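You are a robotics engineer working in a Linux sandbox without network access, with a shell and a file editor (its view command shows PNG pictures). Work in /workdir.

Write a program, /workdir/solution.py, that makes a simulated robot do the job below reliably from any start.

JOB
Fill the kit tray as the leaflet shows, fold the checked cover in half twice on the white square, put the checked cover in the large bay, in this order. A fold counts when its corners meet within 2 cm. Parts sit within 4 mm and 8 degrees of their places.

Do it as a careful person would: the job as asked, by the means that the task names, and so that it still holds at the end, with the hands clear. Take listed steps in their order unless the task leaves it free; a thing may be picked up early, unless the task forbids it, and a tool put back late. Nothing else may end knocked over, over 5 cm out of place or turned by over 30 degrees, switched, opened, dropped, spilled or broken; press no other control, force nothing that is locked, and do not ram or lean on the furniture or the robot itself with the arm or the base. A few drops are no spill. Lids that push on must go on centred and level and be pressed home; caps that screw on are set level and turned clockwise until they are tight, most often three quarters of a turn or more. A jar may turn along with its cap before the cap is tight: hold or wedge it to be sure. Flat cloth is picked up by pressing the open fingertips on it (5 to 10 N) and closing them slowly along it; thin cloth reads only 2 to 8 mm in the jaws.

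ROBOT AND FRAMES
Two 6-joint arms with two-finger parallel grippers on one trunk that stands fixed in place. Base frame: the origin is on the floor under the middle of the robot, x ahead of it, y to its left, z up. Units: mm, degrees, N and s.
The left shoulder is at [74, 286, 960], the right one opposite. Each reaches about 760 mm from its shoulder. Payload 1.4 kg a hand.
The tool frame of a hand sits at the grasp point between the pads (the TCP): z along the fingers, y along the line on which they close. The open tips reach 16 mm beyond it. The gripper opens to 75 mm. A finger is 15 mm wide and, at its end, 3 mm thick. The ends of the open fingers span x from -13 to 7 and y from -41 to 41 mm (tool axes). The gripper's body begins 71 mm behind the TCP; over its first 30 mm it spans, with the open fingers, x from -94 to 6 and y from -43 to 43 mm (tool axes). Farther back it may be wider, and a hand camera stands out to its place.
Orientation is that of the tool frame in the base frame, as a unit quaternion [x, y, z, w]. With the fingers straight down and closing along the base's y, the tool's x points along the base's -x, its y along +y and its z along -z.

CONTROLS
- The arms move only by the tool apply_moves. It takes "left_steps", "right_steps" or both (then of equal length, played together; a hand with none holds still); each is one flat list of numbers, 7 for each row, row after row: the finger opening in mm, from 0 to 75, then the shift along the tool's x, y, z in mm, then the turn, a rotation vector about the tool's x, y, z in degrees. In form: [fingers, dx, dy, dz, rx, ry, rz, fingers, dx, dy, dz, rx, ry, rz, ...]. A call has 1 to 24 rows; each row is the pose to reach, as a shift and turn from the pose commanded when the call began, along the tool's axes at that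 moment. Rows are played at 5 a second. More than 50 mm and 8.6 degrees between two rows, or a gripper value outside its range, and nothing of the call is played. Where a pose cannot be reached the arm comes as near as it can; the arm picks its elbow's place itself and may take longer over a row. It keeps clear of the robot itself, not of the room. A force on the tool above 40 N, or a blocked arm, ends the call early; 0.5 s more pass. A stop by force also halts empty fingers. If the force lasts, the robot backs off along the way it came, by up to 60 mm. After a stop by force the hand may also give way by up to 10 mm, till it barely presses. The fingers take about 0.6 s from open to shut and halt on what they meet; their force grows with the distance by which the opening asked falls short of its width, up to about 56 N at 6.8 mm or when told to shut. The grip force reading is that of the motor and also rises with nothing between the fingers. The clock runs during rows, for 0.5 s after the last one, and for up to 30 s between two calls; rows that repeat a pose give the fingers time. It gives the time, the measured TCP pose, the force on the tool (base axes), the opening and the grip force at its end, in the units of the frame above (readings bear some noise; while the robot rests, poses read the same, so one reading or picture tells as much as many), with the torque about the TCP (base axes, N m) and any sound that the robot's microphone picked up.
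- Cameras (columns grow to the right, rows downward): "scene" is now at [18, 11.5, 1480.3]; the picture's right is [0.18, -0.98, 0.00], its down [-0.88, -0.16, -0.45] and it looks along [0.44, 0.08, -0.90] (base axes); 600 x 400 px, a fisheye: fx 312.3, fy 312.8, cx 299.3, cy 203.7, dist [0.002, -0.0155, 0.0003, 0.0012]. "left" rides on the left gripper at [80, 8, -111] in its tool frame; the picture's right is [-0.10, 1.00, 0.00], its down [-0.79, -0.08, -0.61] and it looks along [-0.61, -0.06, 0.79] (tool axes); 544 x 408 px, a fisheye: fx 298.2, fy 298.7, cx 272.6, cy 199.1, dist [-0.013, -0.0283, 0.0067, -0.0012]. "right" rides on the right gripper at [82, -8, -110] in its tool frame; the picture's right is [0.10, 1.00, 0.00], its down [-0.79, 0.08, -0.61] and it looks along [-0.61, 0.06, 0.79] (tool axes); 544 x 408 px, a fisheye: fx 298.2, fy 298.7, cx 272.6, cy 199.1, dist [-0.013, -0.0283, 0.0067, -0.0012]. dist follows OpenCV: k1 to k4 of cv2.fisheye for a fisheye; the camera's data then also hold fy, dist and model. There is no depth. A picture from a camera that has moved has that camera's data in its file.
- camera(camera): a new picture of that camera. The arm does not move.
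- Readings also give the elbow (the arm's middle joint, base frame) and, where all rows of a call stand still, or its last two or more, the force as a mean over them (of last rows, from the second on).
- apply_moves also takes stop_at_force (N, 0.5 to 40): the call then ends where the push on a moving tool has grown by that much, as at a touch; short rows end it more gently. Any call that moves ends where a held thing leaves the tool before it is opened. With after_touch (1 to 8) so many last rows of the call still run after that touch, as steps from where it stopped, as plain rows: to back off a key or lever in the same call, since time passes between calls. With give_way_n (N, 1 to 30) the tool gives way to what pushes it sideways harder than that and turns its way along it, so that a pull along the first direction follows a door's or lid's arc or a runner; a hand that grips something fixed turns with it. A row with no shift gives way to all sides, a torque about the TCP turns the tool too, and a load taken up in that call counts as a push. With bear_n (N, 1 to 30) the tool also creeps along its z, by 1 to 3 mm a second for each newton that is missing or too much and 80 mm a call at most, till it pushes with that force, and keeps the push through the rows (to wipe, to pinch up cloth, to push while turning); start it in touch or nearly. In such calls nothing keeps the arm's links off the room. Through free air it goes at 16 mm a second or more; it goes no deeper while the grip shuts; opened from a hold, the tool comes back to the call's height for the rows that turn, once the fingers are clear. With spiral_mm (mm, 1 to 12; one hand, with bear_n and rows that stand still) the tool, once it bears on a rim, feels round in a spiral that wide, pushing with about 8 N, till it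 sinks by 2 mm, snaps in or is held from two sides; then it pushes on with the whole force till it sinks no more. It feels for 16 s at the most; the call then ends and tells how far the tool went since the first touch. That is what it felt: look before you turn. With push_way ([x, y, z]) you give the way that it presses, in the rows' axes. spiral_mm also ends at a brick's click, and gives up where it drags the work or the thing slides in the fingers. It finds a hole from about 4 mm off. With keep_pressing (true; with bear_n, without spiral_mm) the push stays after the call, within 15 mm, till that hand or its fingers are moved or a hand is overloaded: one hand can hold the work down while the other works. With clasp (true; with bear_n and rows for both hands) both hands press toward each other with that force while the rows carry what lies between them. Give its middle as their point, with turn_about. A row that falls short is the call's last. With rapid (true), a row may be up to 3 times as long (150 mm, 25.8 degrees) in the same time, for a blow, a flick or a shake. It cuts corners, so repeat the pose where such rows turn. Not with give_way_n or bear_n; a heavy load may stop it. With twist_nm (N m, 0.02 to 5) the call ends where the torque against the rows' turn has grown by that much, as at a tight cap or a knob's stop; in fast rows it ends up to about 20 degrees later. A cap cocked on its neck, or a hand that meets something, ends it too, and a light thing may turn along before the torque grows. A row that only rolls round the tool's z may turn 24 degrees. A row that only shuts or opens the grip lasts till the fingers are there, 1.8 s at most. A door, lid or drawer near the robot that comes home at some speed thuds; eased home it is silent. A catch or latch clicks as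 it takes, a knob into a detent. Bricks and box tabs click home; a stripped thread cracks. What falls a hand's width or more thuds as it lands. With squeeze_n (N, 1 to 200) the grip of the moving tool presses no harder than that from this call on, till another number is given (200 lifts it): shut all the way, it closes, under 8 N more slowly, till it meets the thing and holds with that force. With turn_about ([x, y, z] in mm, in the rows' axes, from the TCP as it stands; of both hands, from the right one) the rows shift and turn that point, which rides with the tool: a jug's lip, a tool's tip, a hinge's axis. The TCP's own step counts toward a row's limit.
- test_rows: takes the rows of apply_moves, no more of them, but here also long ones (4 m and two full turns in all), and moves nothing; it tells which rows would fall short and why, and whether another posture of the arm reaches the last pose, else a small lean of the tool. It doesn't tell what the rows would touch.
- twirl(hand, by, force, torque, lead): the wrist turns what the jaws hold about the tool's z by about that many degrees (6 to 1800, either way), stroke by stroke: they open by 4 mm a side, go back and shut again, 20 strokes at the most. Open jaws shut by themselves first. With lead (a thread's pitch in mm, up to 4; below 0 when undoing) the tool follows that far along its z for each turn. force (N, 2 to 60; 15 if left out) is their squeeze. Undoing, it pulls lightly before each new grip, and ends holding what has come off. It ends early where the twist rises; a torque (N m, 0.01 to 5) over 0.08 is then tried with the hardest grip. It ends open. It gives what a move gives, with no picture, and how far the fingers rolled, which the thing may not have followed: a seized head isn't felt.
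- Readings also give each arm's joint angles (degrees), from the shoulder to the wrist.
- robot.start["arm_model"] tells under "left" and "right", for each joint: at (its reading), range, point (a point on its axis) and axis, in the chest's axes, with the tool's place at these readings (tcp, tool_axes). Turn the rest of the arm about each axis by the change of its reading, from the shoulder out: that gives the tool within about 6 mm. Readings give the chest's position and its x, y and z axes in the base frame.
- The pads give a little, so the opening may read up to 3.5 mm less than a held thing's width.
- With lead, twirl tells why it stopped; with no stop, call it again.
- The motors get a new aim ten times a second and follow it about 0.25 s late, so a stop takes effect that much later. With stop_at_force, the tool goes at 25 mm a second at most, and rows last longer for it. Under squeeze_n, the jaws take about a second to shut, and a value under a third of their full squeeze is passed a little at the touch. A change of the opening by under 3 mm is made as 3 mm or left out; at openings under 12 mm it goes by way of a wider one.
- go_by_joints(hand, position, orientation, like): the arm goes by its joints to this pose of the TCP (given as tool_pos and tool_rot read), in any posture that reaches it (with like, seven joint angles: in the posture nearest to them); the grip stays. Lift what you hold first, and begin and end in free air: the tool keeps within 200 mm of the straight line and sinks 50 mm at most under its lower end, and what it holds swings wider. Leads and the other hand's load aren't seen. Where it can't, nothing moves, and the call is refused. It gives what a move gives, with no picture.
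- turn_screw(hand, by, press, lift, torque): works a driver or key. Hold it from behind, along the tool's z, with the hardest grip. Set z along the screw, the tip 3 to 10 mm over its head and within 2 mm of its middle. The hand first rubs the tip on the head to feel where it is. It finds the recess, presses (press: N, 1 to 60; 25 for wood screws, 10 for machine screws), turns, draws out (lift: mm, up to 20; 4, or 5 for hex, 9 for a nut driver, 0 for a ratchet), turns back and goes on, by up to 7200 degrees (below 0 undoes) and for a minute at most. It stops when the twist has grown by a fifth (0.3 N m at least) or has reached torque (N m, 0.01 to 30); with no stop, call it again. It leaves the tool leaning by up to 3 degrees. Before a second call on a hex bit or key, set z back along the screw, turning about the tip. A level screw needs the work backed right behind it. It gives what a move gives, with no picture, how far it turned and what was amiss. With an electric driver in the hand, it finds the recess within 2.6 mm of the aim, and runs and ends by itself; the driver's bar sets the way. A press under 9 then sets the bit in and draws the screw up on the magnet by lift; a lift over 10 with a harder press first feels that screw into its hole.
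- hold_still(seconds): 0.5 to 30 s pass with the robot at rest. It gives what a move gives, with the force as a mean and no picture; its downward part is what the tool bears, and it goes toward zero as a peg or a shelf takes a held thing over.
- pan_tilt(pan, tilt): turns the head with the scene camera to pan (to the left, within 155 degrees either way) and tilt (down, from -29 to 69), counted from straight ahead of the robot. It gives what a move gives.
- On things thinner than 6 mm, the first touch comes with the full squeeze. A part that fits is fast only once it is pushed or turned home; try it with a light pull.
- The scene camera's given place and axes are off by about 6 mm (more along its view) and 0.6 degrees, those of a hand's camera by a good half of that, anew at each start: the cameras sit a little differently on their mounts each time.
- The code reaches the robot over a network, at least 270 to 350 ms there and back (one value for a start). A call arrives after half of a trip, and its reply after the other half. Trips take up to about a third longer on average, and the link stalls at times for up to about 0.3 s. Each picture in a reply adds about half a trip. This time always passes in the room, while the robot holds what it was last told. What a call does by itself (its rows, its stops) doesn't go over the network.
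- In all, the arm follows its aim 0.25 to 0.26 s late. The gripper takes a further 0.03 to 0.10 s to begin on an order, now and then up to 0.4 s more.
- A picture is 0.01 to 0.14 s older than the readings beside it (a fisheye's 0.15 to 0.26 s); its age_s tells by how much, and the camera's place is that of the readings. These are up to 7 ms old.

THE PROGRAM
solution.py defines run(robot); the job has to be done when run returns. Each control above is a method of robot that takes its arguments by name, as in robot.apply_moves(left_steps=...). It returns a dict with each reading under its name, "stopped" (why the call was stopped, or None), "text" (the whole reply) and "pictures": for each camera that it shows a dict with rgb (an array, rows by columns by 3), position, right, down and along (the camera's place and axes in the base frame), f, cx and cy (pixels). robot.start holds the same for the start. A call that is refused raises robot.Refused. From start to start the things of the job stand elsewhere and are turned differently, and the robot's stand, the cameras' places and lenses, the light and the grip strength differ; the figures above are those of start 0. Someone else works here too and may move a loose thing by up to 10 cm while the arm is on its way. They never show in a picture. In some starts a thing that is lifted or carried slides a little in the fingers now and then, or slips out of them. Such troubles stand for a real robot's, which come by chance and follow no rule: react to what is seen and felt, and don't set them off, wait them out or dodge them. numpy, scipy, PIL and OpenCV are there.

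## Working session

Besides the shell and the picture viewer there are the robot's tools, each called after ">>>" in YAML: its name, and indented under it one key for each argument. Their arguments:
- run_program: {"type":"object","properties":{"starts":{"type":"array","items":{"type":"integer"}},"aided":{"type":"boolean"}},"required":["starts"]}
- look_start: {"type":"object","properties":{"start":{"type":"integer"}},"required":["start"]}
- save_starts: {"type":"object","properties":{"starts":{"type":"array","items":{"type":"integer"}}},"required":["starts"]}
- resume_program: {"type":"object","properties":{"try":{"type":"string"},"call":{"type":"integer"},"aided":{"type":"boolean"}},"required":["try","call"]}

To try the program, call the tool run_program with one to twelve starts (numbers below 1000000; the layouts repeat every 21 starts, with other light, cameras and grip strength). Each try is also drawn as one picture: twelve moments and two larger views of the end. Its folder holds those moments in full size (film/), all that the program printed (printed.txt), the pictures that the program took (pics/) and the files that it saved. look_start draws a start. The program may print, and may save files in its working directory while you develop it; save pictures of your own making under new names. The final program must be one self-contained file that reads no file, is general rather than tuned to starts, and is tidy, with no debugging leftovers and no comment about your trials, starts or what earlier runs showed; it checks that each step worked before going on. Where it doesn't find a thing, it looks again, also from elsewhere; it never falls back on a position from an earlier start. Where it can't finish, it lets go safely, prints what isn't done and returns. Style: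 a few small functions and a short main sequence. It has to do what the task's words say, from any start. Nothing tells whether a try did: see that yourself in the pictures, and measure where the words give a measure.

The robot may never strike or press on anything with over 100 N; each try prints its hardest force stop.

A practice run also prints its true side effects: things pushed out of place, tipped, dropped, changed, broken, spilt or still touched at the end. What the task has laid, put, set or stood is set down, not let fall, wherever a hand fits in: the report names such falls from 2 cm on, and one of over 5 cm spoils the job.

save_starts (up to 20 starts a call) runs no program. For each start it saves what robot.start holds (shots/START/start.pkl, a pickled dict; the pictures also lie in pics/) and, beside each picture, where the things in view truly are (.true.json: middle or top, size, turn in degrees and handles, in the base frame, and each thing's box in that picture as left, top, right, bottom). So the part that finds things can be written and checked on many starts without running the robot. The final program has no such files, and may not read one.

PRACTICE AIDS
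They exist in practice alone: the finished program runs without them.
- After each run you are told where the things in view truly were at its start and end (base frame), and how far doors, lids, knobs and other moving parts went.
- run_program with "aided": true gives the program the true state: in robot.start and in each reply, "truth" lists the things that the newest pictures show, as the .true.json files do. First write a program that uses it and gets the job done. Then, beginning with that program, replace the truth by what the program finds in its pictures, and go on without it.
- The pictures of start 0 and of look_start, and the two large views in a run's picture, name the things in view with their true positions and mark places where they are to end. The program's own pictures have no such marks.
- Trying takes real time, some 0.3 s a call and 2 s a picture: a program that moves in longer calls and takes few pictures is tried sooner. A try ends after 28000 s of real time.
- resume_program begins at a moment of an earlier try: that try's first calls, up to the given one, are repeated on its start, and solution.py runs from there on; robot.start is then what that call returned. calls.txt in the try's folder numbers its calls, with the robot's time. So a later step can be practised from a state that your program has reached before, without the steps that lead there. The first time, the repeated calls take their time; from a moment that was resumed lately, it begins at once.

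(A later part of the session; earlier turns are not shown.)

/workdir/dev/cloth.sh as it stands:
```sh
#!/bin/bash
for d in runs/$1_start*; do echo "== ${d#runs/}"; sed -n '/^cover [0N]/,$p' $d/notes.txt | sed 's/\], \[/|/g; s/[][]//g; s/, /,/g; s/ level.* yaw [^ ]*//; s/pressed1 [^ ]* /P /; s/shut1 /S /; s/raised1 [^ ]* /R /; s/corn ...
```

```bash
cd /workdir; dev/cloth.sh 158 | cut -c1-700 | uniq | sed 's/ offset.*//; /^cover 0/d'
```

```text
== 158_start24
cover 1 148,307 0.90 -23,21 5,3|-4,3  strip@131shut2 2.7 bare 0.00 0.07 span 68 over k-tip 60,-17,-1|62,-18,-3|71,-10,-12 
cover 2 155,155 0.87 -21,29 -4,2|-9,-7|-8,-7 max 12 top 33 
pinch off 2.4 w 2.0 -4,1|-5,-9|-10,-11 max 15 w 2.0 along 72,34 peek3 -3,2|-5,-6|-10,-9 max 13 bare 0.00 0.01 bare 0.00 -0.00 k2-tip 54,-14,6 held3 -4,0|-5,0|-9,-3 max 12 shut3 4.1 hang3 0,0|-9,3|-13,-1 max 13 laid3 -2,-3|-8,4|-12,0 max 14 
=> 0,1|-4,-3|-7,-6 max 12 top 38
== 158_start25
cover 1 150,305 0.89 -104,24 7,3|-5,1  strip@127shut2 2.3 bare 0.00 0.01 span 72 over k-tip 61,-15,-1|61,-18,-5|70,-9,-12 
cover 2 155,156 0.86 -104,24 -5,1|-7,-6|-8,-8 max 11 top 31 
pinch off 1.2 w 9.0 -4,0|-1,-4|-3,-7 max 8 w 3.1 along 72,38 peek3 -5,1|3,1|-1,-3 max 9 bare 0.00 0.04 bare 0.03 0.07 k2-tip 31,-24,13 held3 -3,5|6,5|2,1 max 10 shut3 3.9 hang3 3,2|4,6|0,1 max 8 laid3 0,2|5,5|0,1 max 8 
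=> 2,5|1,5|-2,0 max 7 top 39
== 158_start26
cover 1 151,308 0.90 -77,16 0,4|-3,4  strip@115shut2 2.5 bare 0.00 -0.01 span 68 over k-tip 55,10,27|64,-24,6|67,-18,-13 
cover 2 155,160 0.87 -69,28 -3,3|-4,-7|-2,-9 max 19 top 27 
pinch off 5.0 w 3.1 -4,3|-2,-7|-1,-8 max 17 w 2.8 along 73,30 peek3 -4,3|-1,-7|-1,-8 max 12 bare 0.00 -0.01 bare 0.00 -0.03 k2-tip 47,-19,7 held3 -2,2|0,-2|0,-4 max 15 shut3 3.9 hang3 6,-4|-3,2|-3,-1 max 14 laid3 3,-5|-2,0|-2,-3 max 16 
=> 0,3|-1,-3|-1,-5 max 8 top 40
== 158_start27
cover 1 151,304 0.91 -74,24 3,3|-6,2  strip@113shut2 1.6 Looking again: the end of the cover is not in the hand.
cover 1 152,301 0.90 -78,25 3,4|-6,1  strip@138shut2 1.8 Looking again: the end of the cover is not in the hand.
cover 1 152,300 0.90 -82,26 0,3|-6,1  strip@165shut2 2.4 bare 0.00 -0.02 span 63 over k-tip 57,-7,-5|58,-11,-7|60,-8,-12 
cover 2 152,156 0.91 -77,16 -6,-1|7,8|2,-1 max 16 top 30 
pinch off 0.5 w 4.2 -7,-1|13,10|-8,-2 max 24 w 4.2 along 80,27 peek3 -5,-1|16,13|-5,-1 max 25 bare 0.00 -0.01 bare 0.00 0.01 k2-tip 23,-12,11 held3 -3,-1|16,14|-3,-1 max 27 shut3 4.2 hang3 -1,-2|12,20|-4,-1 max 26 laid3 -2,0|20,13|-4,1 max 28 
=> 0,2|15,15|-6,1 max 25 top 29
== 158_start28
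cover 1 150,307 0.89 -15,-9 5,2|-4,1  strip@114shut2 2.5 bare 0.00 0.07 span 70 over k-tip 60,-14,-5|59,-18,-6|65,-16,-13 
cover 2 154,157 0.89 -19,22 -5,1|-3,2|-4,-2 max 5 top 34 
pinch off 3.1 w 8.8 -5,0|1,4|0,0 max 8 w 3.0 along 71,33 peek3 -1,2|4,7|2,2 max 9 bare 0.00 0.04 bare 0.00 0.00 k2-tip 37,-25,17 held3 0,7|3,8|1,4 max 9 shut3 3.8 hang3 6,3|3,7|1,2 max 8 laid3 4,4|3,7|1,4 max 9 
=> 4,7|-2,10|-1,4 max 11 top 49
== 158_start31
cover 1 148,307 0.89 -27,24 5,3|-3,3  strip@116shut2 2.9 bare 0.00 0.01 span 67 over k-tip 60,-20,6|60,-20,-5|71,-14,-13 
cover 2 152,157 0.88 -30,28 -3,2|-8,-8|-8,-6 max 12 top 32 
pinch off 4.8 w 1.9 -5,1|-3,-7|-8,-7 max 11 w 1.9 along 70,33 peek3 -4,1|-3,-6|-7,-8 max 11 bare 0.00 0.01 bare 0.00 0.01 k2-tip 55,-15,5 held3 -4,1|-2,3|-5,0 max 10 shut3 4.1 hang3 1,-3|-5,5|-8,1 max 11 laid3 -2,-2|-4,6|-7,3 max 11 
=> 0,3|-2,2|-5,-3 max 8 top 41
== 158_start33
cover 1 147,306 0.91 -4,24 5,3|-3,2  strip@113shut2 2.6 bare 0.00 -0.01 span 69 over k-tip 59,-16,-6|58,-24,-7|70,-18,-11 
cover 2 155,156 0.88 -17,27 -4,2|-9,-1|-10,-5 max 11 top 31 
pinch off 1.8 w 2.6 -4,2|-5,1|-7,-3 max 8 w 2.2 along 73,36 peek3 -4,2|-35,-21|-39,-24 max 46 bare 0.69 -0.39 Looking again: not all layers of the cover came up.
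pinch off 2.3 w 4.2 -3,2|-26,-22|-35,-27 max 44 w 4.0 along 62,16 peek3 1,4|-27,-21|-35,-25 max 47 bare 0.00 0.01 bare 0.00 0.00 k2-tip 53,5,6 held3 2,3|-23,-19|-33,-25 max 49 shut3 4.0 hang3 10,-1|-24,-19|-28,-27 max 48 laid3 6,0|-28,-13|-38,-20 max 49 
=> 1,6|-24,-17|-33,-21 max 47 top 30
== 158_start34
cover 1 166,327 0.85 -20,34 -61,34|-5,35  strip@117shut2 0.0 Looking again: the end of the cover is not in the hand.
cover 1 168,301 0.88 -22,24 -46,4|-8,32  strip@143shut2 1.6 Looking again: the end of the cover is not in the hand.
cover 1 168,302 0.88 -27,25 -39,-6|-10,30  strip@170shut2 2.9 bare 0.00 0.04 span 74 over k-tip 34,-4,11|35,24,-13|72,-15,-16 
cover 2 148,172 0.85 -19,17 -10,30|-37,-1|-37,39 max 54 top 28 
pinch off -2.5 w 3.5 -12,30|-46,-23|-39,36 max 63 w 3.5 along 73,24 peek3 -13,30|-77,-35|-57,28 max 92 bare 0.69 -0.30 Looking again: not all layers of the cover came up.
STOPPED the cover does not lie in the bay
== 158_start35
cover 1 148,309 0.89 -12,21 5,3|-4,3  strip@115shut2 1.6 Looking again: the end of the cover is not in the hand.
cover 1 148,305 0.89 -15,25 5,2|-4,2  strip@142shut2 2.0 Looking again: the end of the cover is not in the hand.
cover 1 149,303 0.89 -20,25 0,2|-4,2  strip@167shut2 3.2 bare 0.00 0.10 span 62 over k-tip 69,-17,0|68,-16,-3|68,-10,-12 
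cover 2 153,160 0.87 -14,25 -5,1|4,-5|1,-6 max 11 top 34 
pinch off 2.0 w 7.2 -4,0|7,-2|5,-4 max 12 w 2.4 along 75,34 peek3 -1,2|10,-1|6,-4 max 12 bare 0.00 0.04 bare 0.03 0.06 k2-tip 39,-23,15 held3 0,3|7,0|6,-2 max 10 shut3 3.6 hang3 3,3|1,4|0,1 max 9 laid3 2,2|4,2|3,0 max 8 
=> 3,4|4,1|3,-2 max 6 top 39
== 158_start36
cover 1 149,308 0.89 -25,-6 7,4|-4,5  strip@114shut2 2.7 bare 0.00 -0.00 span 69 over k-tip 63,-17,8|59,-19,-1|68,-18,-13 
cover 2 152,160 0.86 -28,24 -4,2|-2,-2|-6,-3 max 7 top 34 
pinch off 0.6 w 8.1 -4,2|0,0|-4,-1 max 6 w 8.1 along 74,35 peek3 1,5|3,4|-3,1 max 7 bare 0.00 0.04 bare 0.00 0.07 k2-tip 46,-29,16 held3 7,8|2,6|-4,3 max 14 shut3 3.8 hang3 12,6|2,5|-2,1 max 15 laid3 10,5|1,6|-4,2 max 15 
=> 6,7|0,11|-5,5 max 12 top 43
== 158_start37
cover 1 149,308 0.90 -26,23 5,2|-5,2  strip@112shut2 2.5 bare 0.00 0.04 span 73 over k-tip 62,-19,7|63,-20,3|71,-16,-10 
cover 2 152,160 0.87 -25,27 -5,1|-6,-6|-5,-5 max 9 top 32 
pinch off 1.5 w 4.3 -5,1|-1,-4|-3,-5 max 7 w 4.1 along 73,33 peek3 -5,1|1,-3|-3,-5 max 8 bare 0.00 0.03 bare 0.00 0.03 k2-tip 33,-19,12 held3 -3,3|3,-1|-1,-3 max 9 shut3 4.2 hang3 0,0|-1,2|-4,-2 max 8 laid3 -2,1|1,1|-3,-2 max 9 
=> -1,3|-3,-2|-4,-3 max 7 top 43
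== 158_start39
cover 1 147,306 0.89 -29,24 3,5|-3,4  strip@113shut2 3.0 bare 0.00 0.06 span 65 over k-tip 60,-17,11|62,-15,2|68,-14,-12 
cover 2 154,155 0.87 -28,28 -2,4|-4,-3|-3,-2 max 8 top 31 
pinch off 4.6 w 4.0 -3,3|2,-2|-3,-2 max 8 w 3.6 along 68,36 peek3 -2,4|2,-1|-4,-2 max 7 bare 0.03 0.03 bare 0.00 0.06 k2-tip 43,-16,10 held3 -1,2|1,0|-6,-2 max 14 shut3 4.0 hang3 8,-6|-2,2|-5,-3 max 14 laid3 3,-5|-1,2|-6,-2 max 15 
=> 2,4|-4,3|-8,-2 max 12 top 30
```

```bash
cd /workdir; ls; cp -r src bak/src_0540; cp exp/clothlib.py bak/clothlib_0540.py; cat dev/final.py; cat dev/full.sh; wc -l src/*
```

```text
__pycache__
bak
dev
exp
m.png
m1.png
m2.png
pics
runs
shots
solution.py
src
start0
tools_show.py
"""Build the unaided solution.py from src: drop the NOTE lines and inline the values of P."""
import glob, re
text = ''.join(open(f).read() for f in sorted(glob.glob('/workdir/src/[a-z]_*.py')))
text = ''.join(l for l in text.splitlines(True) if not re.match(r'\s*(if )?NOTE\(', l))
src = open('/workdir/exp/clothlib.py').read()
scope = {}
exec(src[src.index('class P:'):src.index('def truth(')], scope)
P = scope['P']
text = re.sub(r'\bP\.(\w+)', lambda m: repr(getattr(P, m.group(1))), text)
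assert 'NOTE' not in text
open('/workdir/solution.py', 'w').write(text)
compile(text, 'solution.py', 'exec')
print(len(text.splitlines()), 'lines')
#!/bin/bash
cd /workdir; cat src/z_main.py exp/common.py exp/clothlib.py exp/kitlib.py exp/full.py > /tmp/m.py; dev/build.sh /tmp/m.py; echo ${1:-0} > /tmp/variant
  111 src/a_geometry.py
  322 src/b_vision.py
   68 src/c_cover.py
  142 src/c_parts.py
  115 src/d_bench.py
  253 src/e_arm.py
   57 src/f_calibrate.py
  284 src/g_kit.py
  411 src/h_cloth.py
  106 src/z_main.py
 1869 total
```

```bash
cd /workdir; cat src/h_cloth.py; cat src/z_main.py; sed -n 1,200p exp/clothlib.py
```

```text
# ---------------------------------------------------------------- moves on cloth

def tip_pose(spot, r):
    """The tool's pose, turned by r, at which the lowest part of the shut fingertips is at spot."""
    return spot - np.clip(-40 * r[..., 2:, 0], -7, 7) * r[..., 0] - 15.5 * r[..., 2], r


def pad_pose(spot, r, opening=0.0):
    """The tool's pose, rolled on its side by r, at which the end of the lower pad is at spot."""
    return spot - 15.5 * r[:, 2] + np.sign(r[2, 1]) * r[:, 1] * opening / 2, r


def rolled(way, roll, tilt):
    """The hand with its camera toward the robot, tilted outward, and rolled so that its fingers lean toward way."""
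    return turn(np.cross(way, UP) * roll) @ facing(heading(way) - 90 * np.sign(way[1]), tilt)


def leaning(arm, p, r):
    """The joint angles for the pose, leant outward about the fingertips no more than the arm's reach needs."""
    way = heading(p - arm.base)
    rs = about(2, way) @ about(1, -np.arange(0, 56, 2)) @ about(2, -way) @ r
    qs = arm.angles(p + 15.5 * (r - rs)[..., 2], rs)
    return qs[in_range(qs, 4).argmax()]


def between(keys, step):
    """Rows at most step apart on the straight lines through the keys."""
    keys = np.array(keys, float)
    return [row for a, b in zip(keys, keys[1:]) for row in np.linspace(a, b, int(norm(b - a) / step) + 2)[1:]]


def trace(arm, poses, opening=None, rest=1):
    arm.follow([leaning(arm, *pose) for pose in poses], opening, rest, learn=False)


def carry(poses, step, rest=2):
    """Take the hands, in step with each other, in straight lines to their poses."""
    count = max(len(arm.line(*pose, step)) for arm, pose in poses.items())
    aims = {arm: arm.aims([arm.angles(*x) for x in arm.line(*pose, count=count)]) for arm, pose in poses.items()}
    play({arm: rows + rows[-1:] * rest for arm, rows in aims.items()}, {})


def hover(cover, poses, opening):
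    """Bring the open hands over their poses, and see that the cover is still there."""
    for arm, (p, r) in list(poses.items())[::-1]:
        arm.travel(leaning(arm, p + 55 * UP, r), opening=opening)
    if cover.moved(arm.bench.look(park=False)):
        raise Trouble('the cover has been moved')


def press(poses, force):
    """Come down from the hover and press the fingertips on the cloth. Gives the aims that keep them pressed."""
    carry({arm: (p + 14 * UP, r) for arm, (p, r) in poses.items()}, 15)
    aims = {}
    for arm, (p, r) in poses.items():
        arm.settle(p + 7 * UP, r, 1.5, 2)
        path = [arm.angles(p + height * UP, r) for height in (3, 1, 0)]
        rows = arm.aims(path)
        aims[arm] = rows + [rows[-1] + share * strain(path[-1], -force * UP) for share in (0.5, 1, 1)]
    play(aims, {})
    return {arm: rows[-1] for arm, rows in aims.items()}


def close_slowly(aims, width=0.0):
    """Close the fingers to width while the arms keep their aims; cloth that gives makes the robot stop on the way."""
    for _ in range(4):
        start = max(min(arm.width, arm.opening) for arm in aims)
        widths = np.maximum(width, np.arange(start - 4, min(start, width) - 12, -4))
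        if not play({arm: [aim] * len(widths) for arm, aim in aims.items()}, dict.fromkeys(aims, widths))['stopped']:
            break


def holding(arms):
    return all(0.8 < arm.width < 12 for arm in arms)


def let_go(arms):
    """Open the upright fingers by and by and draw them up out of the cloth."""
    poses = {arm: arm.pose() for arm in arms}
    play({arm: arm.aims([leaning(arm, p + height * UP, r) for height in (0, 0, 1, 5, 20, 45, 85, 85)])
          for arm, (p, r) in poses.items()}, {arm: [arm.width + gap for gap in (4, 10, 18, 22)] for arm in arms})


def gather(arm, p, r, toward, opening, amount, force, shove=0.0):
    """Press the open fingertips on all layers, and draw the one toward the other so that a low tent rises between."""
    press({arm: (p, r)}, force)
    q = arm.angles(p, r)
    moving = arm.angles(p + 20 * toward, r) - q
    extra = arm.friction(q, np.where(abs(moving) > 0.5, np.sign(moving), arm.way)) + strain(q, shove * toward - force * UP)
    for _ in range(3):
        shut = np.minimum(min(amount, opening), np.arange(opening - min(arm.width, opening) + 4, amount + 12, 4))
        if not play({arm: [arm.angles(p + toward * s / 2, r) + extra for s in shut]}, {arm: opening - shut})['stopped']:
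            break
    stands, axes = arm.pose()
    return toward * (toward @ (stands + 15.5 * axes[:, 2] - p - 15.5 * r[:, 2]))


def slide_under(arm, mouth, way, r, opening, aside):
    """Slide the lower finger along the table into the tent's mouth, and there aside."""
    def pose(ahead, height):
        return pad_pose(mouth + ahead * way + height * UP, r, opening)
    trace(arm, [pose(-30, height) for height in (38, 26, 14)])
    arm.settle(*pose(-22, 6), 1.5, 3)
    trace(arm, [pose(-22, height) for height in (2, -2, -6)], rest=2)
    level = (arm.pose()[0] - pose(-22, 0)[0])[2]
    poses = [pose(ahead, level - 1.5) for ahead in np.arange(-18, DEPTH + 4, 4)]
    trace(arm, poses + [(poses[-1][0] + share * aside, r) for share in np.linspace(0, 1, 7)], rest=2)


def shut_on(arm, spot, r):
    """Shut the rolled hand so that the upper finger comes down on the lower one, which rises to spot."""
    widths = np.linspace(arm.opening, 0, 9)[1:]
    aims = arm.aims([arm.angles(*pad_pose(spot - 10 * UP * width / arm.opening, r, width)) for width in widths])
    play({arm: aims}, {arm: widths})
    close_slowly({arm: aims[-1]})
    return holding([arm])


def slide_out(arm, way, reach):
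    """Open the rolled hand and draw its lower finger out from under the cloth, toward way by reach at most."""
    p, r = arm.pose()
    steps = [(0, 0, 6), (0, -2, 12), (0, -3, 18), (.1, -3, 22), (.3, -2, 22), (.55, 1, 22), (.8, 9, 22), (1, 35, 22),
             (1, 80, 22)]
    trace(arm, [pad_pose(p + 15.5 * r[:, 2] + share * reach * way + height * UP, r, width - 2)
                for share, height, width in steps], [width for *_, width in steps])


# ---------------------------------------------------------------- the first fold

def holds(arm, spots, ridges):
    """Ways to pinch up a ridge at the first spot and take it through the others: cost, poses and joint angles.

    The hand leans outward no more than the arm's reach needs; at the first spot its jaws are level and square."""
    skew, flip = np.array(list(product(range(-24, 25, 12), (0, 180)))).T[..., None, None]
    spots, leans, aloft = np.array(spots)[:, None], np.arange(0, 53, 4), np.arange(len(spots))[:, None] > 0
    yaw = np.array(ridges)[:, None] + flip + skew * aloft
    way = np.where(aloft, heading(spots - arm.base), yaw)
    p, r = tip_pose(spots, about(2, way) @ about(1, -leans) @ about(2, -way) @ facing(yaw))
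    qs = arm.angles(p + 4 * UP, r)
    usable = in_range(qs, 4) & (aloft | (qs[..., 2] > 45))
    found = []
    for k in np.flatnonzero(usable.any(2).all(1)):
        least = k, np.arange(len(spots)), usable[k].argmax(1)
        slant = leans[least[2]]
        if abs(np.diff(qs[least], axis=0)).max() < 120 and all(arm.reaches(q) and arm.room(q, 40.0) > 1 for q in qs[least]):
            found.append(((skew[k].item() / 12) ** 2 + (slant[0] / 25) ** 2 + (slant.max() / 40) ** 2,
                          list(zip(p[least], r[least])), [arm.balls(q) for q in qs[least]]))
    return found


def plan_first_fold(bench, grips):
    """The cost and the poses by which both hands take the cover up across its middle and trail it down double."""
    ridge, span, plans = heading(grips[0] - grips[1]), norm(grips[0] - grips[1]), [(np.inf, None)]
    for x, aside in product((365, 385, 345, 325, 305), (20, -10)):
        if x < bench.square[0] - 105 or x + 175 > bench.leaflet[0] + LEAFLET[0, 0]:
            continue
        options = []
        for arm, grip, side in zip(bench.arms, grips, (1, -1)):
            end = at([x - 68, bench.square[1] + aside + side * span / 2])
            run = [end + [ahead, 0, height] for ahead, height in ((232, 166), (180, 135), (128, 105), (0, 6))]
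            options.append(holds(arm, [grip, grip + 168 * UP, *run], [ridge] * 2 + [90] * 4))
        plans += [(a[0] + b[0] + abs(x - 365) / 60 + (aside < 0) * 0.3, dict(zip(bench.arms, (a[1], b[1]))))
                  for a, b in product(*options) if all(gap_between(*pair) > 22 for pair in zip(a[2], b[2]))]
    return min(plans, key=lambda plan: plan[0])


def side_grips(cover):
    """Where to pinch the flat cover: just inside the middles of its left and right edge."""
    a, b, c, d = max((np.roll(cover.corners, k, 0) for k in range(4)), key=lambda k: (k[1] - k[0])[0])
    left = unit(c + d - a - b)
    return [cover.crossing(middle - 40 * out, out) - P.inset1 * out for middle, out in (((c + d) / 2, left), ((a + b) / 2, -left))]


def drag_nearer(bench, cover):
    """Draw the flat cover by its near right corner toward the right arm."""
    arm, corner = bench.arms[1], min(cover.corners, key=lambda corner: corner[0] + corner[1])
    shift = at([255, bench.square[1] - 155]) - corner
    spot = corner + 40 * unit(cover.middle - corner)
    p, r = upright(arm, spot, unit(spot - arm.base))
    hover(cover, {arm: (p, r)}, 0.0)
    press({arm: (p, r)}, 5.0)
    path = [arm.angles(spot, r) for spot in between([p, p + shift], 6)]
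    play({arm: [aim + strain(q, -5 * UP + 2 * unit(shift)) for aim, q in zip(arm.aims(path), path)]}, {})
    NOTE('dragged', arm)
    trace(arm, [(arm.pose()[0] + height * UP, r) for height in (0, 3, 8, 20, 45, 80)])


def centred(arm, cover, p, r):
    """The pose, shifted along the jaws to where the hovering hand's camera shows that spot of the cover."""
    return p + cover.offset(arm.look(), p + 15.5 * r[:, 2]) @ r[:, 1] * r[:, 1], r


def raise_ridge(arm, p, r):
    """Press the open fingertips on the flat cover, push up a low ridge between them and ease off."""
    aims = press({arm: (p, r)}, P.force1)
    NOTE('pressed1', arm)
    close_slowly(aims, P.mid1)
    NOTE('tent1', arm)
    arm.move(p + P.up1 * UP, r, 2, rest=2, learn=False)


def fold_first(cover, grips, plan):
    """The left hand, which can stand upright at both grips, raises the ridges; both hands take them up."""
    grip, lifted, start, *run = [dict(zip(plan, poses)) for poses in zip(*plan.values())]
    left, right = plan
    hover(cover, grip, P.open1)
    grip = {arm: centred(arm, cover, *pose) for arm, pose in grip.items()}
    NOTE('offset', None, d=[grip[arm][0] - plan[arm][0][0] for arm in plan])
    right.park()
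    poses = [tip_pose(grips[1], facing(heading(grips[1] - grips[0]), tilt)) for tilt in range(0, 21, 4)]
    p, r = next((pose for pose in poses if left.room(left.angles(pose[0] + 4 * UP, pose[1])) > 1), poses[-1])
    hover(cover, {left: (p, r)}, P.open1)
    raise_ridge(left, *centred(left, cover, p, r))
    trace(left, [(left.pose()[0] + height * UP, r) for height in (4, 12, 30, 55)])
    for arm, (p, r) in grip.items():
        arm.travel(leaning(arm, p + 55 * UP, r), opening=P.open1)
    raise_ridge(left, *grip[left])
    p, r = grip[right]
    right.move(p + 14 * UP, r, 15)
    right.settle(p + P.up1 * UP, r, 1.5, 3)
    NOTE('up1', list(plan)[0])
    close_slowly({arm: solve(*arm.sent) for arm in plan})
    held = holding(plan)
    NOTE('shut1', list(plan)[0], w=[arm.width for arm in plan])
    if held:
        carry({arm: (p + 30 * UP, r) for arm, (p, r) in grip.items()}, 10)
        NOTE('raised1', list(plan)[0])
        held = holding(plan)
    if held:
        carry(lifted, 13, rest=3)
        NOTE('lifted1', list(plan)[0])
        carry(start, 25, rest=5)
        NOTE('run1', list(plan)[0])
        for poses in run:
            carry(poses, 12, rest=2 * (poses is run[-1]))
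            NOTE('run1', list(plan)[0])
    else:
        carry({arm: (p + 5 * UP, r) for arm, (p, r) in grip.items()}, 10)
    let_go(plan)
    NOTE('run1', list(plan)[0])


# ---------------------------------------------------------------- the second fold and the way to the bay

DEPTH = 18.0  # how far in from its end the folded cover is gripped


def far_side(cover):
    """The folded cover's far left and far right corner, where its edges lie open, and the way out to that side."""
    near, far = (sorted(pair, key=lambda corner: -corner[1])
                 for pair in cover.corners[cover.corners[:, 0].argsort()].reshape(2, 2, 3))
    return far[0], far[1], np.cross(UP, unit(far[1] - far[0] + near[1] - near[0]))


def least_tilt(arm, keys, way):
    """The outward tilt at which the rolled hand best reaches all keys (spot, roll)."""
    def misfit(tilt):
        qs = [arm.angles(*pad_pose(spot, rolled(way, roll, tilt), 30.0)) for spot, roll in keys]
        return sum(not arm.reaches(q, margin) for q in qs for margin in (-4, 0, 3, 6))
    return min(range(0, 41, 4), key=misfit)


def sweep(arm, keys, way, tilt, step=9.0, rest=1):
    """Take the shut fingertips through the keys (spot, roll)."""
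    rows = between([(*spot, roll * 2) for spot, roll in keys], step)
    trace(arm, [pad_pose(row[:3], rolled(way, row[3] / 2, tilt)) for row in rows], rest=rest)


def raise_tent(arm, cover, mouth, way, out):
    """Leave a low tent in the strip's end, that runs from mouth along way. Gives where its mouth has come to be."""
    p, r = upright(arm, mouth + DEPTH * way + 2 * UP, way)
    hover(cover, {arm: (p, r)}, 66.0)
    aside = gather(arm, p, r, -out, 66.0, 24.0, P.force2)
    arm.move(p + aside + 9 * UP, r, rest=2)
    trace(arm, [(p + aside + height * UP, r) for height in (12, 20, 35, 55, 80)])
    return mouth + aside


def bare(arm, origin, way, out, aheads, asides):
    """Whether the hand's camera sees no cloth on the table so far ahead of origin and so far aside."""
    view, spots = arm.look(), origin + np.outer(aheads, way) + np.outer(asides, out)[:, None]
    NOTE('bare', arm, view=view, spots=spots)
    return (sample(view.red, view.project(spots)) < -0.12).mean() < 0.12


def end_of(cover, side, inset):
    """A point on the cover's left (1) or right (-1) end, inset from its far side, the way in and the way to that side."""
    left, right, out = far_side(cover)
    way = side * np.cross(out, UP)
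    return cover.crossing((left + right) / 2 - inset * out, -way), way, out


def fold_second(bench, cover):
    """Take the strip's left end by a tent, draw it clear of the tray and turn it over onto the right end."""
    arm = bench.arms[0]
    mouth, way, out = end_of(cover, 1, P.inset2)
    end = end_of(cover, -1, P.inset2)[0]
    pull = max(0.0, bench.square[1] - 45 - end[1])
    tilt = least_tilt(arm, [(mouth - 20 * way + 5 * UP, 60), (mouth + (DEPTH - pull) * way + 15 * UP, 50),
                            (end - (DEPTH + pull) * way + 14 * UP, -50)], way)
    mouth = raise_tent(arm, cover, mouth, way, out)
    hand, grip = rolled(way, 60, tilt), mouth + DEPTH * way + P.slide * out
    NOTE('tent2', arm, tilt=tilt, mouth=mouth)
    arm.travel(leaning(arm, *pad_pose(mouth - 30 * way + 50 * UP, hand, 40.0)), opening=40.0)
    span = (far_side(Cover(bench.look(park=False), bench.square))[0] - grip) @ out + P.span
    slide_under(arm, mouth, way, hand, 40.0, P.slide * out)
    shut_on(arm, grip + 15 * UP, hand)
    NOTE('shut2', arm)
    sweep(arm, [(grip + 15 * UP, 60), (grip + 30 * UP, 60)], way, tilt, rest=2)
    if not (arm.width > P.thick2 and bare(arm, grip, way, out, range(-16, -5, 2), range(-5, 16, 4))):
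        sweep(arm, [(grip + 30 * UP, 60), (grip + 12 * UP, 60)], way, tilt)
        slide_out(arm, -way, 45)
        raise Trouble('the end of the cover is not in the hand')
    start = grip - pull * way + 30 * UP
    sweep(arm, [(grip + 30 * UP, 60), (start, 50)], way, tilt, rest=2)
    _, corner, out = far_side(Cover(bench.look(park=False), bench.square))
    goal = corner - span * out + P.short * np.cross(UP, out) + P.land * UP
    NOTE('pulled', arm, goal=goal, start=start, span=span, corner=corner)
    keys = [(start + share * (goal - start) + height * UP + aside * out, roll) for share, height, aside, roll in P.arc]
    if NOTE('arc', arm, keys=keys, way=way, tilt=tilt): keys = keys[-1:] * 2
    sweep(arm, keys, way, tilt)
    NOTE('over', arm)
    slide_out(arm, way, 45)


def upright(arm, spot, way):
    """The fingertips on spot with the jaws level, leaning along way no more than the arm's reach needs."""
    poses = [tip_pose(spot, facing(heading(way), tilt)) for tilt in range(0, 45, 4)]
    return next((pose for pose in poses if arm.angles(*pose)[2] > 48), poses[-1])


def lift_corner(arm, cover, near, way, out, inside):
    """Pinch the cover over its creased edge at near, and lift it there so that its end becomes a ramp.

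    Gives the hand's pose at the pinch."""
    opening = inside + 12
    p, r = tip_pose(near + (inside - opening / 2) * out + 1.5 * UP, facing(heading(-way), 25))
    r = turn(np.cross(out, UP) * np.degrees(P.drop / opening)) @ r
    hover(cover, {arm: (p, r)}, opening)
    aside = gather(arm, p, r, out, opening, opening + 8, P.force3, P.shove)
    NOTE('pinch3', arm, aside=aside @ out - opening / 2)
    p = p + aside
    trace(arm, [(p + height * UP, r) for height in np.arange(4, P.lift + 1, 8)], rest=2)
    return p, r


def take_stack(bench, cover, extra):
    """The left hand lifts the stack's near right corner; the right one goes under its open end there and grips it.

    Gives where it grips, and the way in."""
    helper, arm = bench.arms
    mouth, way, out = end_of(cover, -1, 76)
    grip = end_of(cover, -1, P.reach3)[0] + P.depth3 * way
    inset = P.at + extra / 2
    near = cover.crossing(cover.crossing(mouth + 40 * way - 45 * out, -way) + inset * way, -out)
    p, r = lift_corner(helper, cover, near, way, out, P.inside + extra)
    mouth = near + (p + 15.5 * r[:, 2] - near) @ out * out - inset * way

    def pose(ahead, aside, height, twist=P.twist):
        hand = rolled(way, 60 - twist / 4, 0) @ about(2, twist)
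        return pad_pose(mouth + ahead * way + aside * out + height * UP, hand, P.gap3)
    arm.travel(leaning(arm, *pose(-40, 40, 65)), opening=P.gap3)
    arm.move(*pose(-40, 40, 25), rest=3)
    NOTE('peek3', arm, mouth=mouth, way=way, out=out, w=helper.width, grip=grip)
    held = holding([helper]) and bare(arm, mouth, way, out, range(5, 31, 5), range(-5, 21, 5))
    if held:
        tilt = least_tilt(arm, [(grip + 20 * UP, 60)], way)
        arm.settle(*pose(-20, P.behind, 9), 1.5, 2)
        trace(arm, [pose(ahead, P.behind, 7) for ahead in np.arange(-16, 24, 4)], rest=2)
        NOTE('in3', arm)
        carry({helper: (p - P.pull * out + P.low * UP, r), arm: pose(22, 42, 10, 0)}, 4, rest=0)
        trace(arm, arm.line(*pad_pose(grip + P.slide3 * UP, rolled(way, 60, tilt), P.gap3), 5), rest=2)
        NOTE('on3', arm)
        held = shut_on(arm, grip + P.rise3 * UP, rolled(way, 60, tilt))
        held = held and bare(arm, grip, way, out, range(-12, 9, 5), range(-17, 9, 5))
        NOTE('held3', arm)
        if not held:
            slide_out(arm, -way, 55)
    if not held:
        helper.move(p + 6 * UP, r, 6, rest=2, learn=False)
    let_go([helper])
    helper.park()
    if not held:
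        raise Trouble('not all layers of the cover came up')
    return grip, way


def stow(bench, grip, way):
    """Lift the stack by its loose corners and trail it aslant into the bay."""
    arm = bench.arms[1]
    NOTE('shut3', arm)
    inward = np.array(P.inward)
    way = about(2, heading(inward) - 90) @ way
    keys = [(grip + ahead * way + height * UP, roll) for ahead, height, roll in P.up3]
    trace(arm, arm.line(*pad_pose(keys[0][0], rolled(way, keys[0][1], P.tilt3)), 8), rest=0)
    sweep(arm, keys, way, P.tilt3, 12, rest=2)
    NOTE('hang3', arm)
    way = about(2, bench.tray[2] + P.yaw) @ unit(inward)
    last = placed(BAY + [P.far3, P.left3, FLOOR], bench.tray)
    keys = [(last + ahead * way + height * UP, roll) for ahead, height, roll in P.lay]
    arm.follow([leaning(arm, *pose) for pose in arm.line(*pad_pose(keys[0][0], rolled(way, keys[0][1], P.tilt3)), 25)], rest=4)
    NOTE('top3', arm)
    sweep(arm, keys[:4], way, P.tilt3)
    NOTE('mid3', arm)
    sweep(arm, keys[3:], way, P.tilt3)
    NOTE('laid3', arm)
    p, r = arm.pose()
    steps = [(0, 0, 6), (0, 0, 12), (0, 1, 18), (6, 6, 20), (14, 16, 20), (22, 30, 20), (30, 50, 20), (35, 90, 20)]
    trace(arm, [(p - back * way + height * UP, r) for back, height, _ in steps], [width for *_, width in steps])


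# ---------------------------------------------------------------- the job

def find_fixtures(bench):
    for pan, tilt in ((0, 60), (0, 54), (-10, 64), (10, 57)):
        bench.robot.pan_tilt(pan=pan, tilt=tilt)
        bench.robot.hold_still(seconds=1)
        view = bench.look()
        try:
            tray, square, bench.leaflet = scan_table(view)
        except Trouble:
            continue
        bench.head_error, bench.tray, bench.square = level_head(view, tray, square)
        return
    raise Trouble('the tray or the white square is not in sight')


def set_up(bench):
    for side in SHOULDER:
        Arm(bench.robot, side, bench).reset_aim()
    for arm in bench.arms:
        arm.park()
    find_fixtures(bench)
    for arm in bench.arms[::-1]:
        for _ in range(3):
            known = calibrate(arm, bench.tray)
            before, bench.tray = bench.tray, place_tray(bench.look())
            if known and norm(bench.tray - before) < 3:
                break
        else:
            raise Trouble(f'the {arm.side} arm could not be calibrated')


def keep_trying(step, tries, failure):
    """Repeat a step, which looks at how things stand and acts on it, until it finds nothing left to do."""
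    troubles = []
    for count in range(tries):
        try:
            if step(count):
                return
        except Trouble as trouble:
            troubles.append(str(trouble))
            if troubles.count(troubles[-1]) > 3:
                raise
            print(f'Looking again: {trouble}.')
    raise Trouble(failure)


def fill_tray(bench):
    def step(_):
        bench.survey()
        part = next((part for part in bench.parts if not part.seated), None)
        if part:
            NOTE('part', bench, part=part)
            if part.foot is None:
                search(bench, part)
            transfer(bench, part)
        return part is None
    keep_trying(step, 26, 'not all parts are in their seats')


def fold_cover(bench):
    def step(count):
        cover = Cover(bench.look(), bench.square)
        NOTE('cover', bench, cover=cover)
        if cover.folds() == 1:
            fold_second(bench, cover)
        elif cover.folds() == 0:
            grips = side_grips(cover)
            cost, plan = plan_first_fold(bench, grips)
            NOTE('cost', None, cost=cost)
            if not plan or cost > 3 and count == 0:
                drag_nearer(bench, cover)
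            else:
                fold_first(cover, grips, plan)
        return cover.folds() == 2
    play({arm: [solve(*arm.sent)] for arm in bench.arms}, {}, squeeze_n=200)
    keep_trying(step, 8, 'the cover does not lie folded twice')


def stow_cover(bench):
    def step(count):
        view = bench.look()
        bench.tray, cover = place_tray(view), Cover(view, (bench.square + bench.tray) / 2)
        if norm(cover.middle - placed(BAY, bench.tray)) < 40:
            return True
        if cover.folds() == 2:
            stow(bench, *take_stack(bench, cover, (0, 8, 4, 12)[count % 4]))
        return False
    keep_trying(step, 6, 'the cover does not lie in the bay')


def run(robot):
    bench = Bench(robot)
    steps = [('find the things', set_up), ('fill the tray', fill_tray), ('fold the cover', fold_cover),
             ('lay the cover in the bay', stow_cover)]
    try:
        while steps:
            steps[0][1](bench)
            steps.pop(0)
            NOTE('stage', bench, left=len(steps))
    except (Trouble, robot.Refused) as trouble:
        print(f'Stopped: {trouble}. Not done: ' + ', '.join(name for name, _ in steps) + '.')
    for arm in bench.arms:
        arm.park()
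SHIFT=[0]; BENCH=[0]
class P:
    stop=''; watch=0
    inset1=19; open1=45.; mid1=18.; up1=4; force1=10.
    force2=22.; thick2=2.1; inset2=62; slide=0; span=10; short=12; land=14; arc=[(0, 0, 0, 50), (0.06, 2, 0, 37), (0.2, 21, 2, 6), (0.45, 25, 5, -50), (0.8, 27, 10, -50), (.95, 7, 6, -50), (1, 0, 0, -50)]
    inside=26; at=20; drop=3.5; force3=7; shove=2; lift=60; behind=16; pull=8; low=40; gap3=64.; twist=12
    reach3=44; depth3=26; slide3=10; rise3=19; tilt3=28; yaw=-12; far3=42; left3=-48; inward=[-41,53,0.]
    up3=[(0, 24, 52), (16, 55, 30), (50, 95, 12), (85, 140, 5), (95, 190, 0), (80, 245, 0)]
    lay=[(185,235,0),(175,185,0),(145,155,0),(110,120,0),(70,80,5),(4,20,20),(0,14,30)]
def truth(robot,tag):
    r=shot(robot,'scene',what=tag); c=tlist(r,'checked cover')
    if not c: return np.zeros((4,3)),None
    return np.array(c[0]['own_corners'])+SHIFT[0],c[0]
def handshot(A,tag):
    return shot(A.robot,A.side,what=tag,qs=[B.q for B in A.bench.arms],force=A.force,apart=gap_between(*[B.balls(B.q,round(B.width)) for B in A.bench.arms]),campose=A.camera_pose(),pose=A.pose(),width=A.width)
def variant():
    import os
    n=int(open('/tmp/variant').read()) if os.path.exists('/tmp/variant') else 0
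    open('/tmp/variant','w').write(str(n+1)); return n
def I(a): return np.round(a).astype(int).tolist()
def stack(k,c=None):
    "x,y of the corners relative to the far right one of the flat cover: top static, inner moved, outer moved"
    d=(k[[1,0,3]]-k[2])[:,:2]
    return '%s max %.0f'%(I(d),norm(k[:,None]-k).max())+(' top %d open %.2f'%(c['top_z']-740,c['lies_open']) if c else '')
def NOTE(tag,A,**kw):
    r=handshot(A,tag); c=tlist(r,'checked cover'); p,R=A.pose(); tip=p+15.5*R[:,2]
    LOG[-1]['kw']=kw
    k=np.array(c[0]['own_corners'])+SHIFT[0] if c else None
    if tag in('g3','tent3') and c: print(' ',tag,stack(k),end='')
    if tag in('shut2','pulled','over','hang3','laid3') and c: print(' ',tag,A.width,'corners-tip',I((k-tip)[[0,3] if tag in('shut2','pulled') else [0,3,1,2]]),end='')
    if tag in('peek3','in3','on3','held3','shut3'): print(' ',tag,kw.get('w',A.width),stack(k) if c else '',I(k[2]-tip) if c and tag=='shut3' else '')
    if tag=='pinched' and c: print('corner err',I(kw['corner']-k[0]),'swing %.0f cost %.1f'%(kw['swing'],kw['cost']),A.width,end='')
    if tag=='fetched' and c: print(' fetched',A.width,stack(k),I(k[0]-tip))
    if tag=='in': print(' in',I(p-kw['aim'][0]),'lvl %.1f'%kw['level'],end='')
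    if 'tilt' in kw: print(' tilt',kw['tilt'],end='')
    if tag=='pulled' and c: print(' goal-k',I((kw['goal']-k[[1,2]])[:,:2]))
def apply(v):
    print(v)
    for k,x in v.items(): setattr(P,k,staticmethod(x) if callable(x) else x)
```

```bash
cd /workdir; cat dev/cloth.sh; cat dev/s15.py; cat dev/show.py; cat runs/158_start34/notes.txt | cut -c1-260 | head -60
```

```text
#!/bin/bash
for d in runs/$1_start*; do echo "== ${d#runs/}"; sed -n '/^cover [0N]/,$p' $d/notes.txt | sed 's/\], \[/|/g; s/[][]//g; s/, /,/g; s/ level.* yaw [^ ]*//; s/pressed1 [^ ]* /P /; s/shut1 /S /; s/raised1 [^ ]* /R /; s/corner err [^ ]* //; s/ in bay.*//; s/gap [0-9]* //g; s/ open 0...//' | grep -v '^calls\|^ *folded@\|^$'; done
import sys; sys.path.insert(0,'dev')
from lib import *
ims=[]
for rn in sys.argv[1].split(','):
    L=load(rn)
    for side in sys.argv[2].split(','):
      for w in ('pressed1','tent1','up1','shut1','raised1'):
        l=[l for l in L if l.get('what')==w and l['side']==side][:1]
        if not l: ims.append(np.zeros((240,400,3),np.uint8)); continue
        l=l[0]; im=np.ascontiguousarray(l['pic']['rgb'][::-1,::-1,::-1]); v=View(l['pic']); p,r=l['pose']; v.p,v.r=l['campose']
        u=(np.array([543,407])-v.project(p+15.5*r[:,2])).astype(int)
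        im=cv2.resize(im[u[1]-60:u[1]+60,u[0]-100:u[0]+100],(400,240),interpolation=cv2.INTER_CUBIC); cv2.putText(im,rn[-2:]+side[0]+w,(3,14),0,.5,(0,255,255),1); ims.append(im)
sheet(ims,5)
import sys; sys.path.insert(0,'/workdir/dev')
from lib import *
run=sys.argv[1]; want=sys.argv[2].split(',') if len(sys.argv)>2 else None; cols=int(sys.argv[3]) if len(sys.argv)>3 else 4
ims=[]
for rn in run.split(','):
  for l in load(rn):
    if 'pic' not in l: continue
    name=l['side'][0]+':'+str(l.get('what'))
    if want and not any(name==w or (w.endswith('*') and name.startswith(w[:-1])) for w in want): continue
    rgb=l['pic']['rgb']
    if l['side']=='scene':
        v=View(l['pic']); c=[t for t in l['truth'] if t['name']=='checked cover'] if l.get('truth') else []
        u=v.project(np.array(c[0]['centre'] if c else [400,200,740.])).astype(int)
        im=cv2.copyMakeBorder(rgb,200,200,200,200,0)[u[1]+140:u[1]+260,u[0]+120:u[0]+280,::-1]
    else: im=rgb[::-1,::-1,::-1][48:,32:512]
    im=cv2.resize(np.ascontiguousarray(im),(400,300),interpolation=cv2.INTER_CUBIC); cv2.putText(im,name,(3,14),0,.5,(0,255,255),1); ims.append(im)
sheet(ims,cols)

 [ready@55]
cover 0 [304, 313] 0.91 [13, 56] cost 0.8 offset [[-1, 0], [0, 0]] up1 [19.0, 45.0] [5, 6] shut1 [2.1, 2.1] off [-13, -3] raised1 [2.1, 2.1] off [-15, -5] 
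cover 1 [166, 327] 0.85 [-20, 34] [[-61, 34], [-5, 35]]  [strip@117]shut2 0.0 Looking again: the end of the cover is not in the hand.

cover 1 [168, 301] 0.88 [-22, 24] [[-46, 4], [-8, 32]]  [strip@143]shut2 1.6 Looking again: the end of the cover is not in the hand.

cover 1 [168, 302] 0.88 [-27, 25] [[-39, -6], [-10, 30]]  [strip@170]shut2 2.9 bare 0.00 0.04 span 74 corner err [[10, -23], [-4, 2]] over k-tip [[34, -4, 11], [35, 24, -13], [72, -15, -16]] 
cover 2 [148, 172] 0.85 [-19, 17] [[-10, 30], [-37, -1], [-37, 39]] max 54 top 28 open 0.30 
 [folded@202]
pinch off -2.5 w 3.5 [[-12, 30], [-46, -23], [-39, 36]] max 63 w 3.5 along [73, 24] peek3 [[-13, 30], [-77, -35], [-57, 28]] max 92 bare 0.69 -0.30 Looking again: not all layers of the cover came up.

STOPPED the cover does not lie in the bay
calls 228
```

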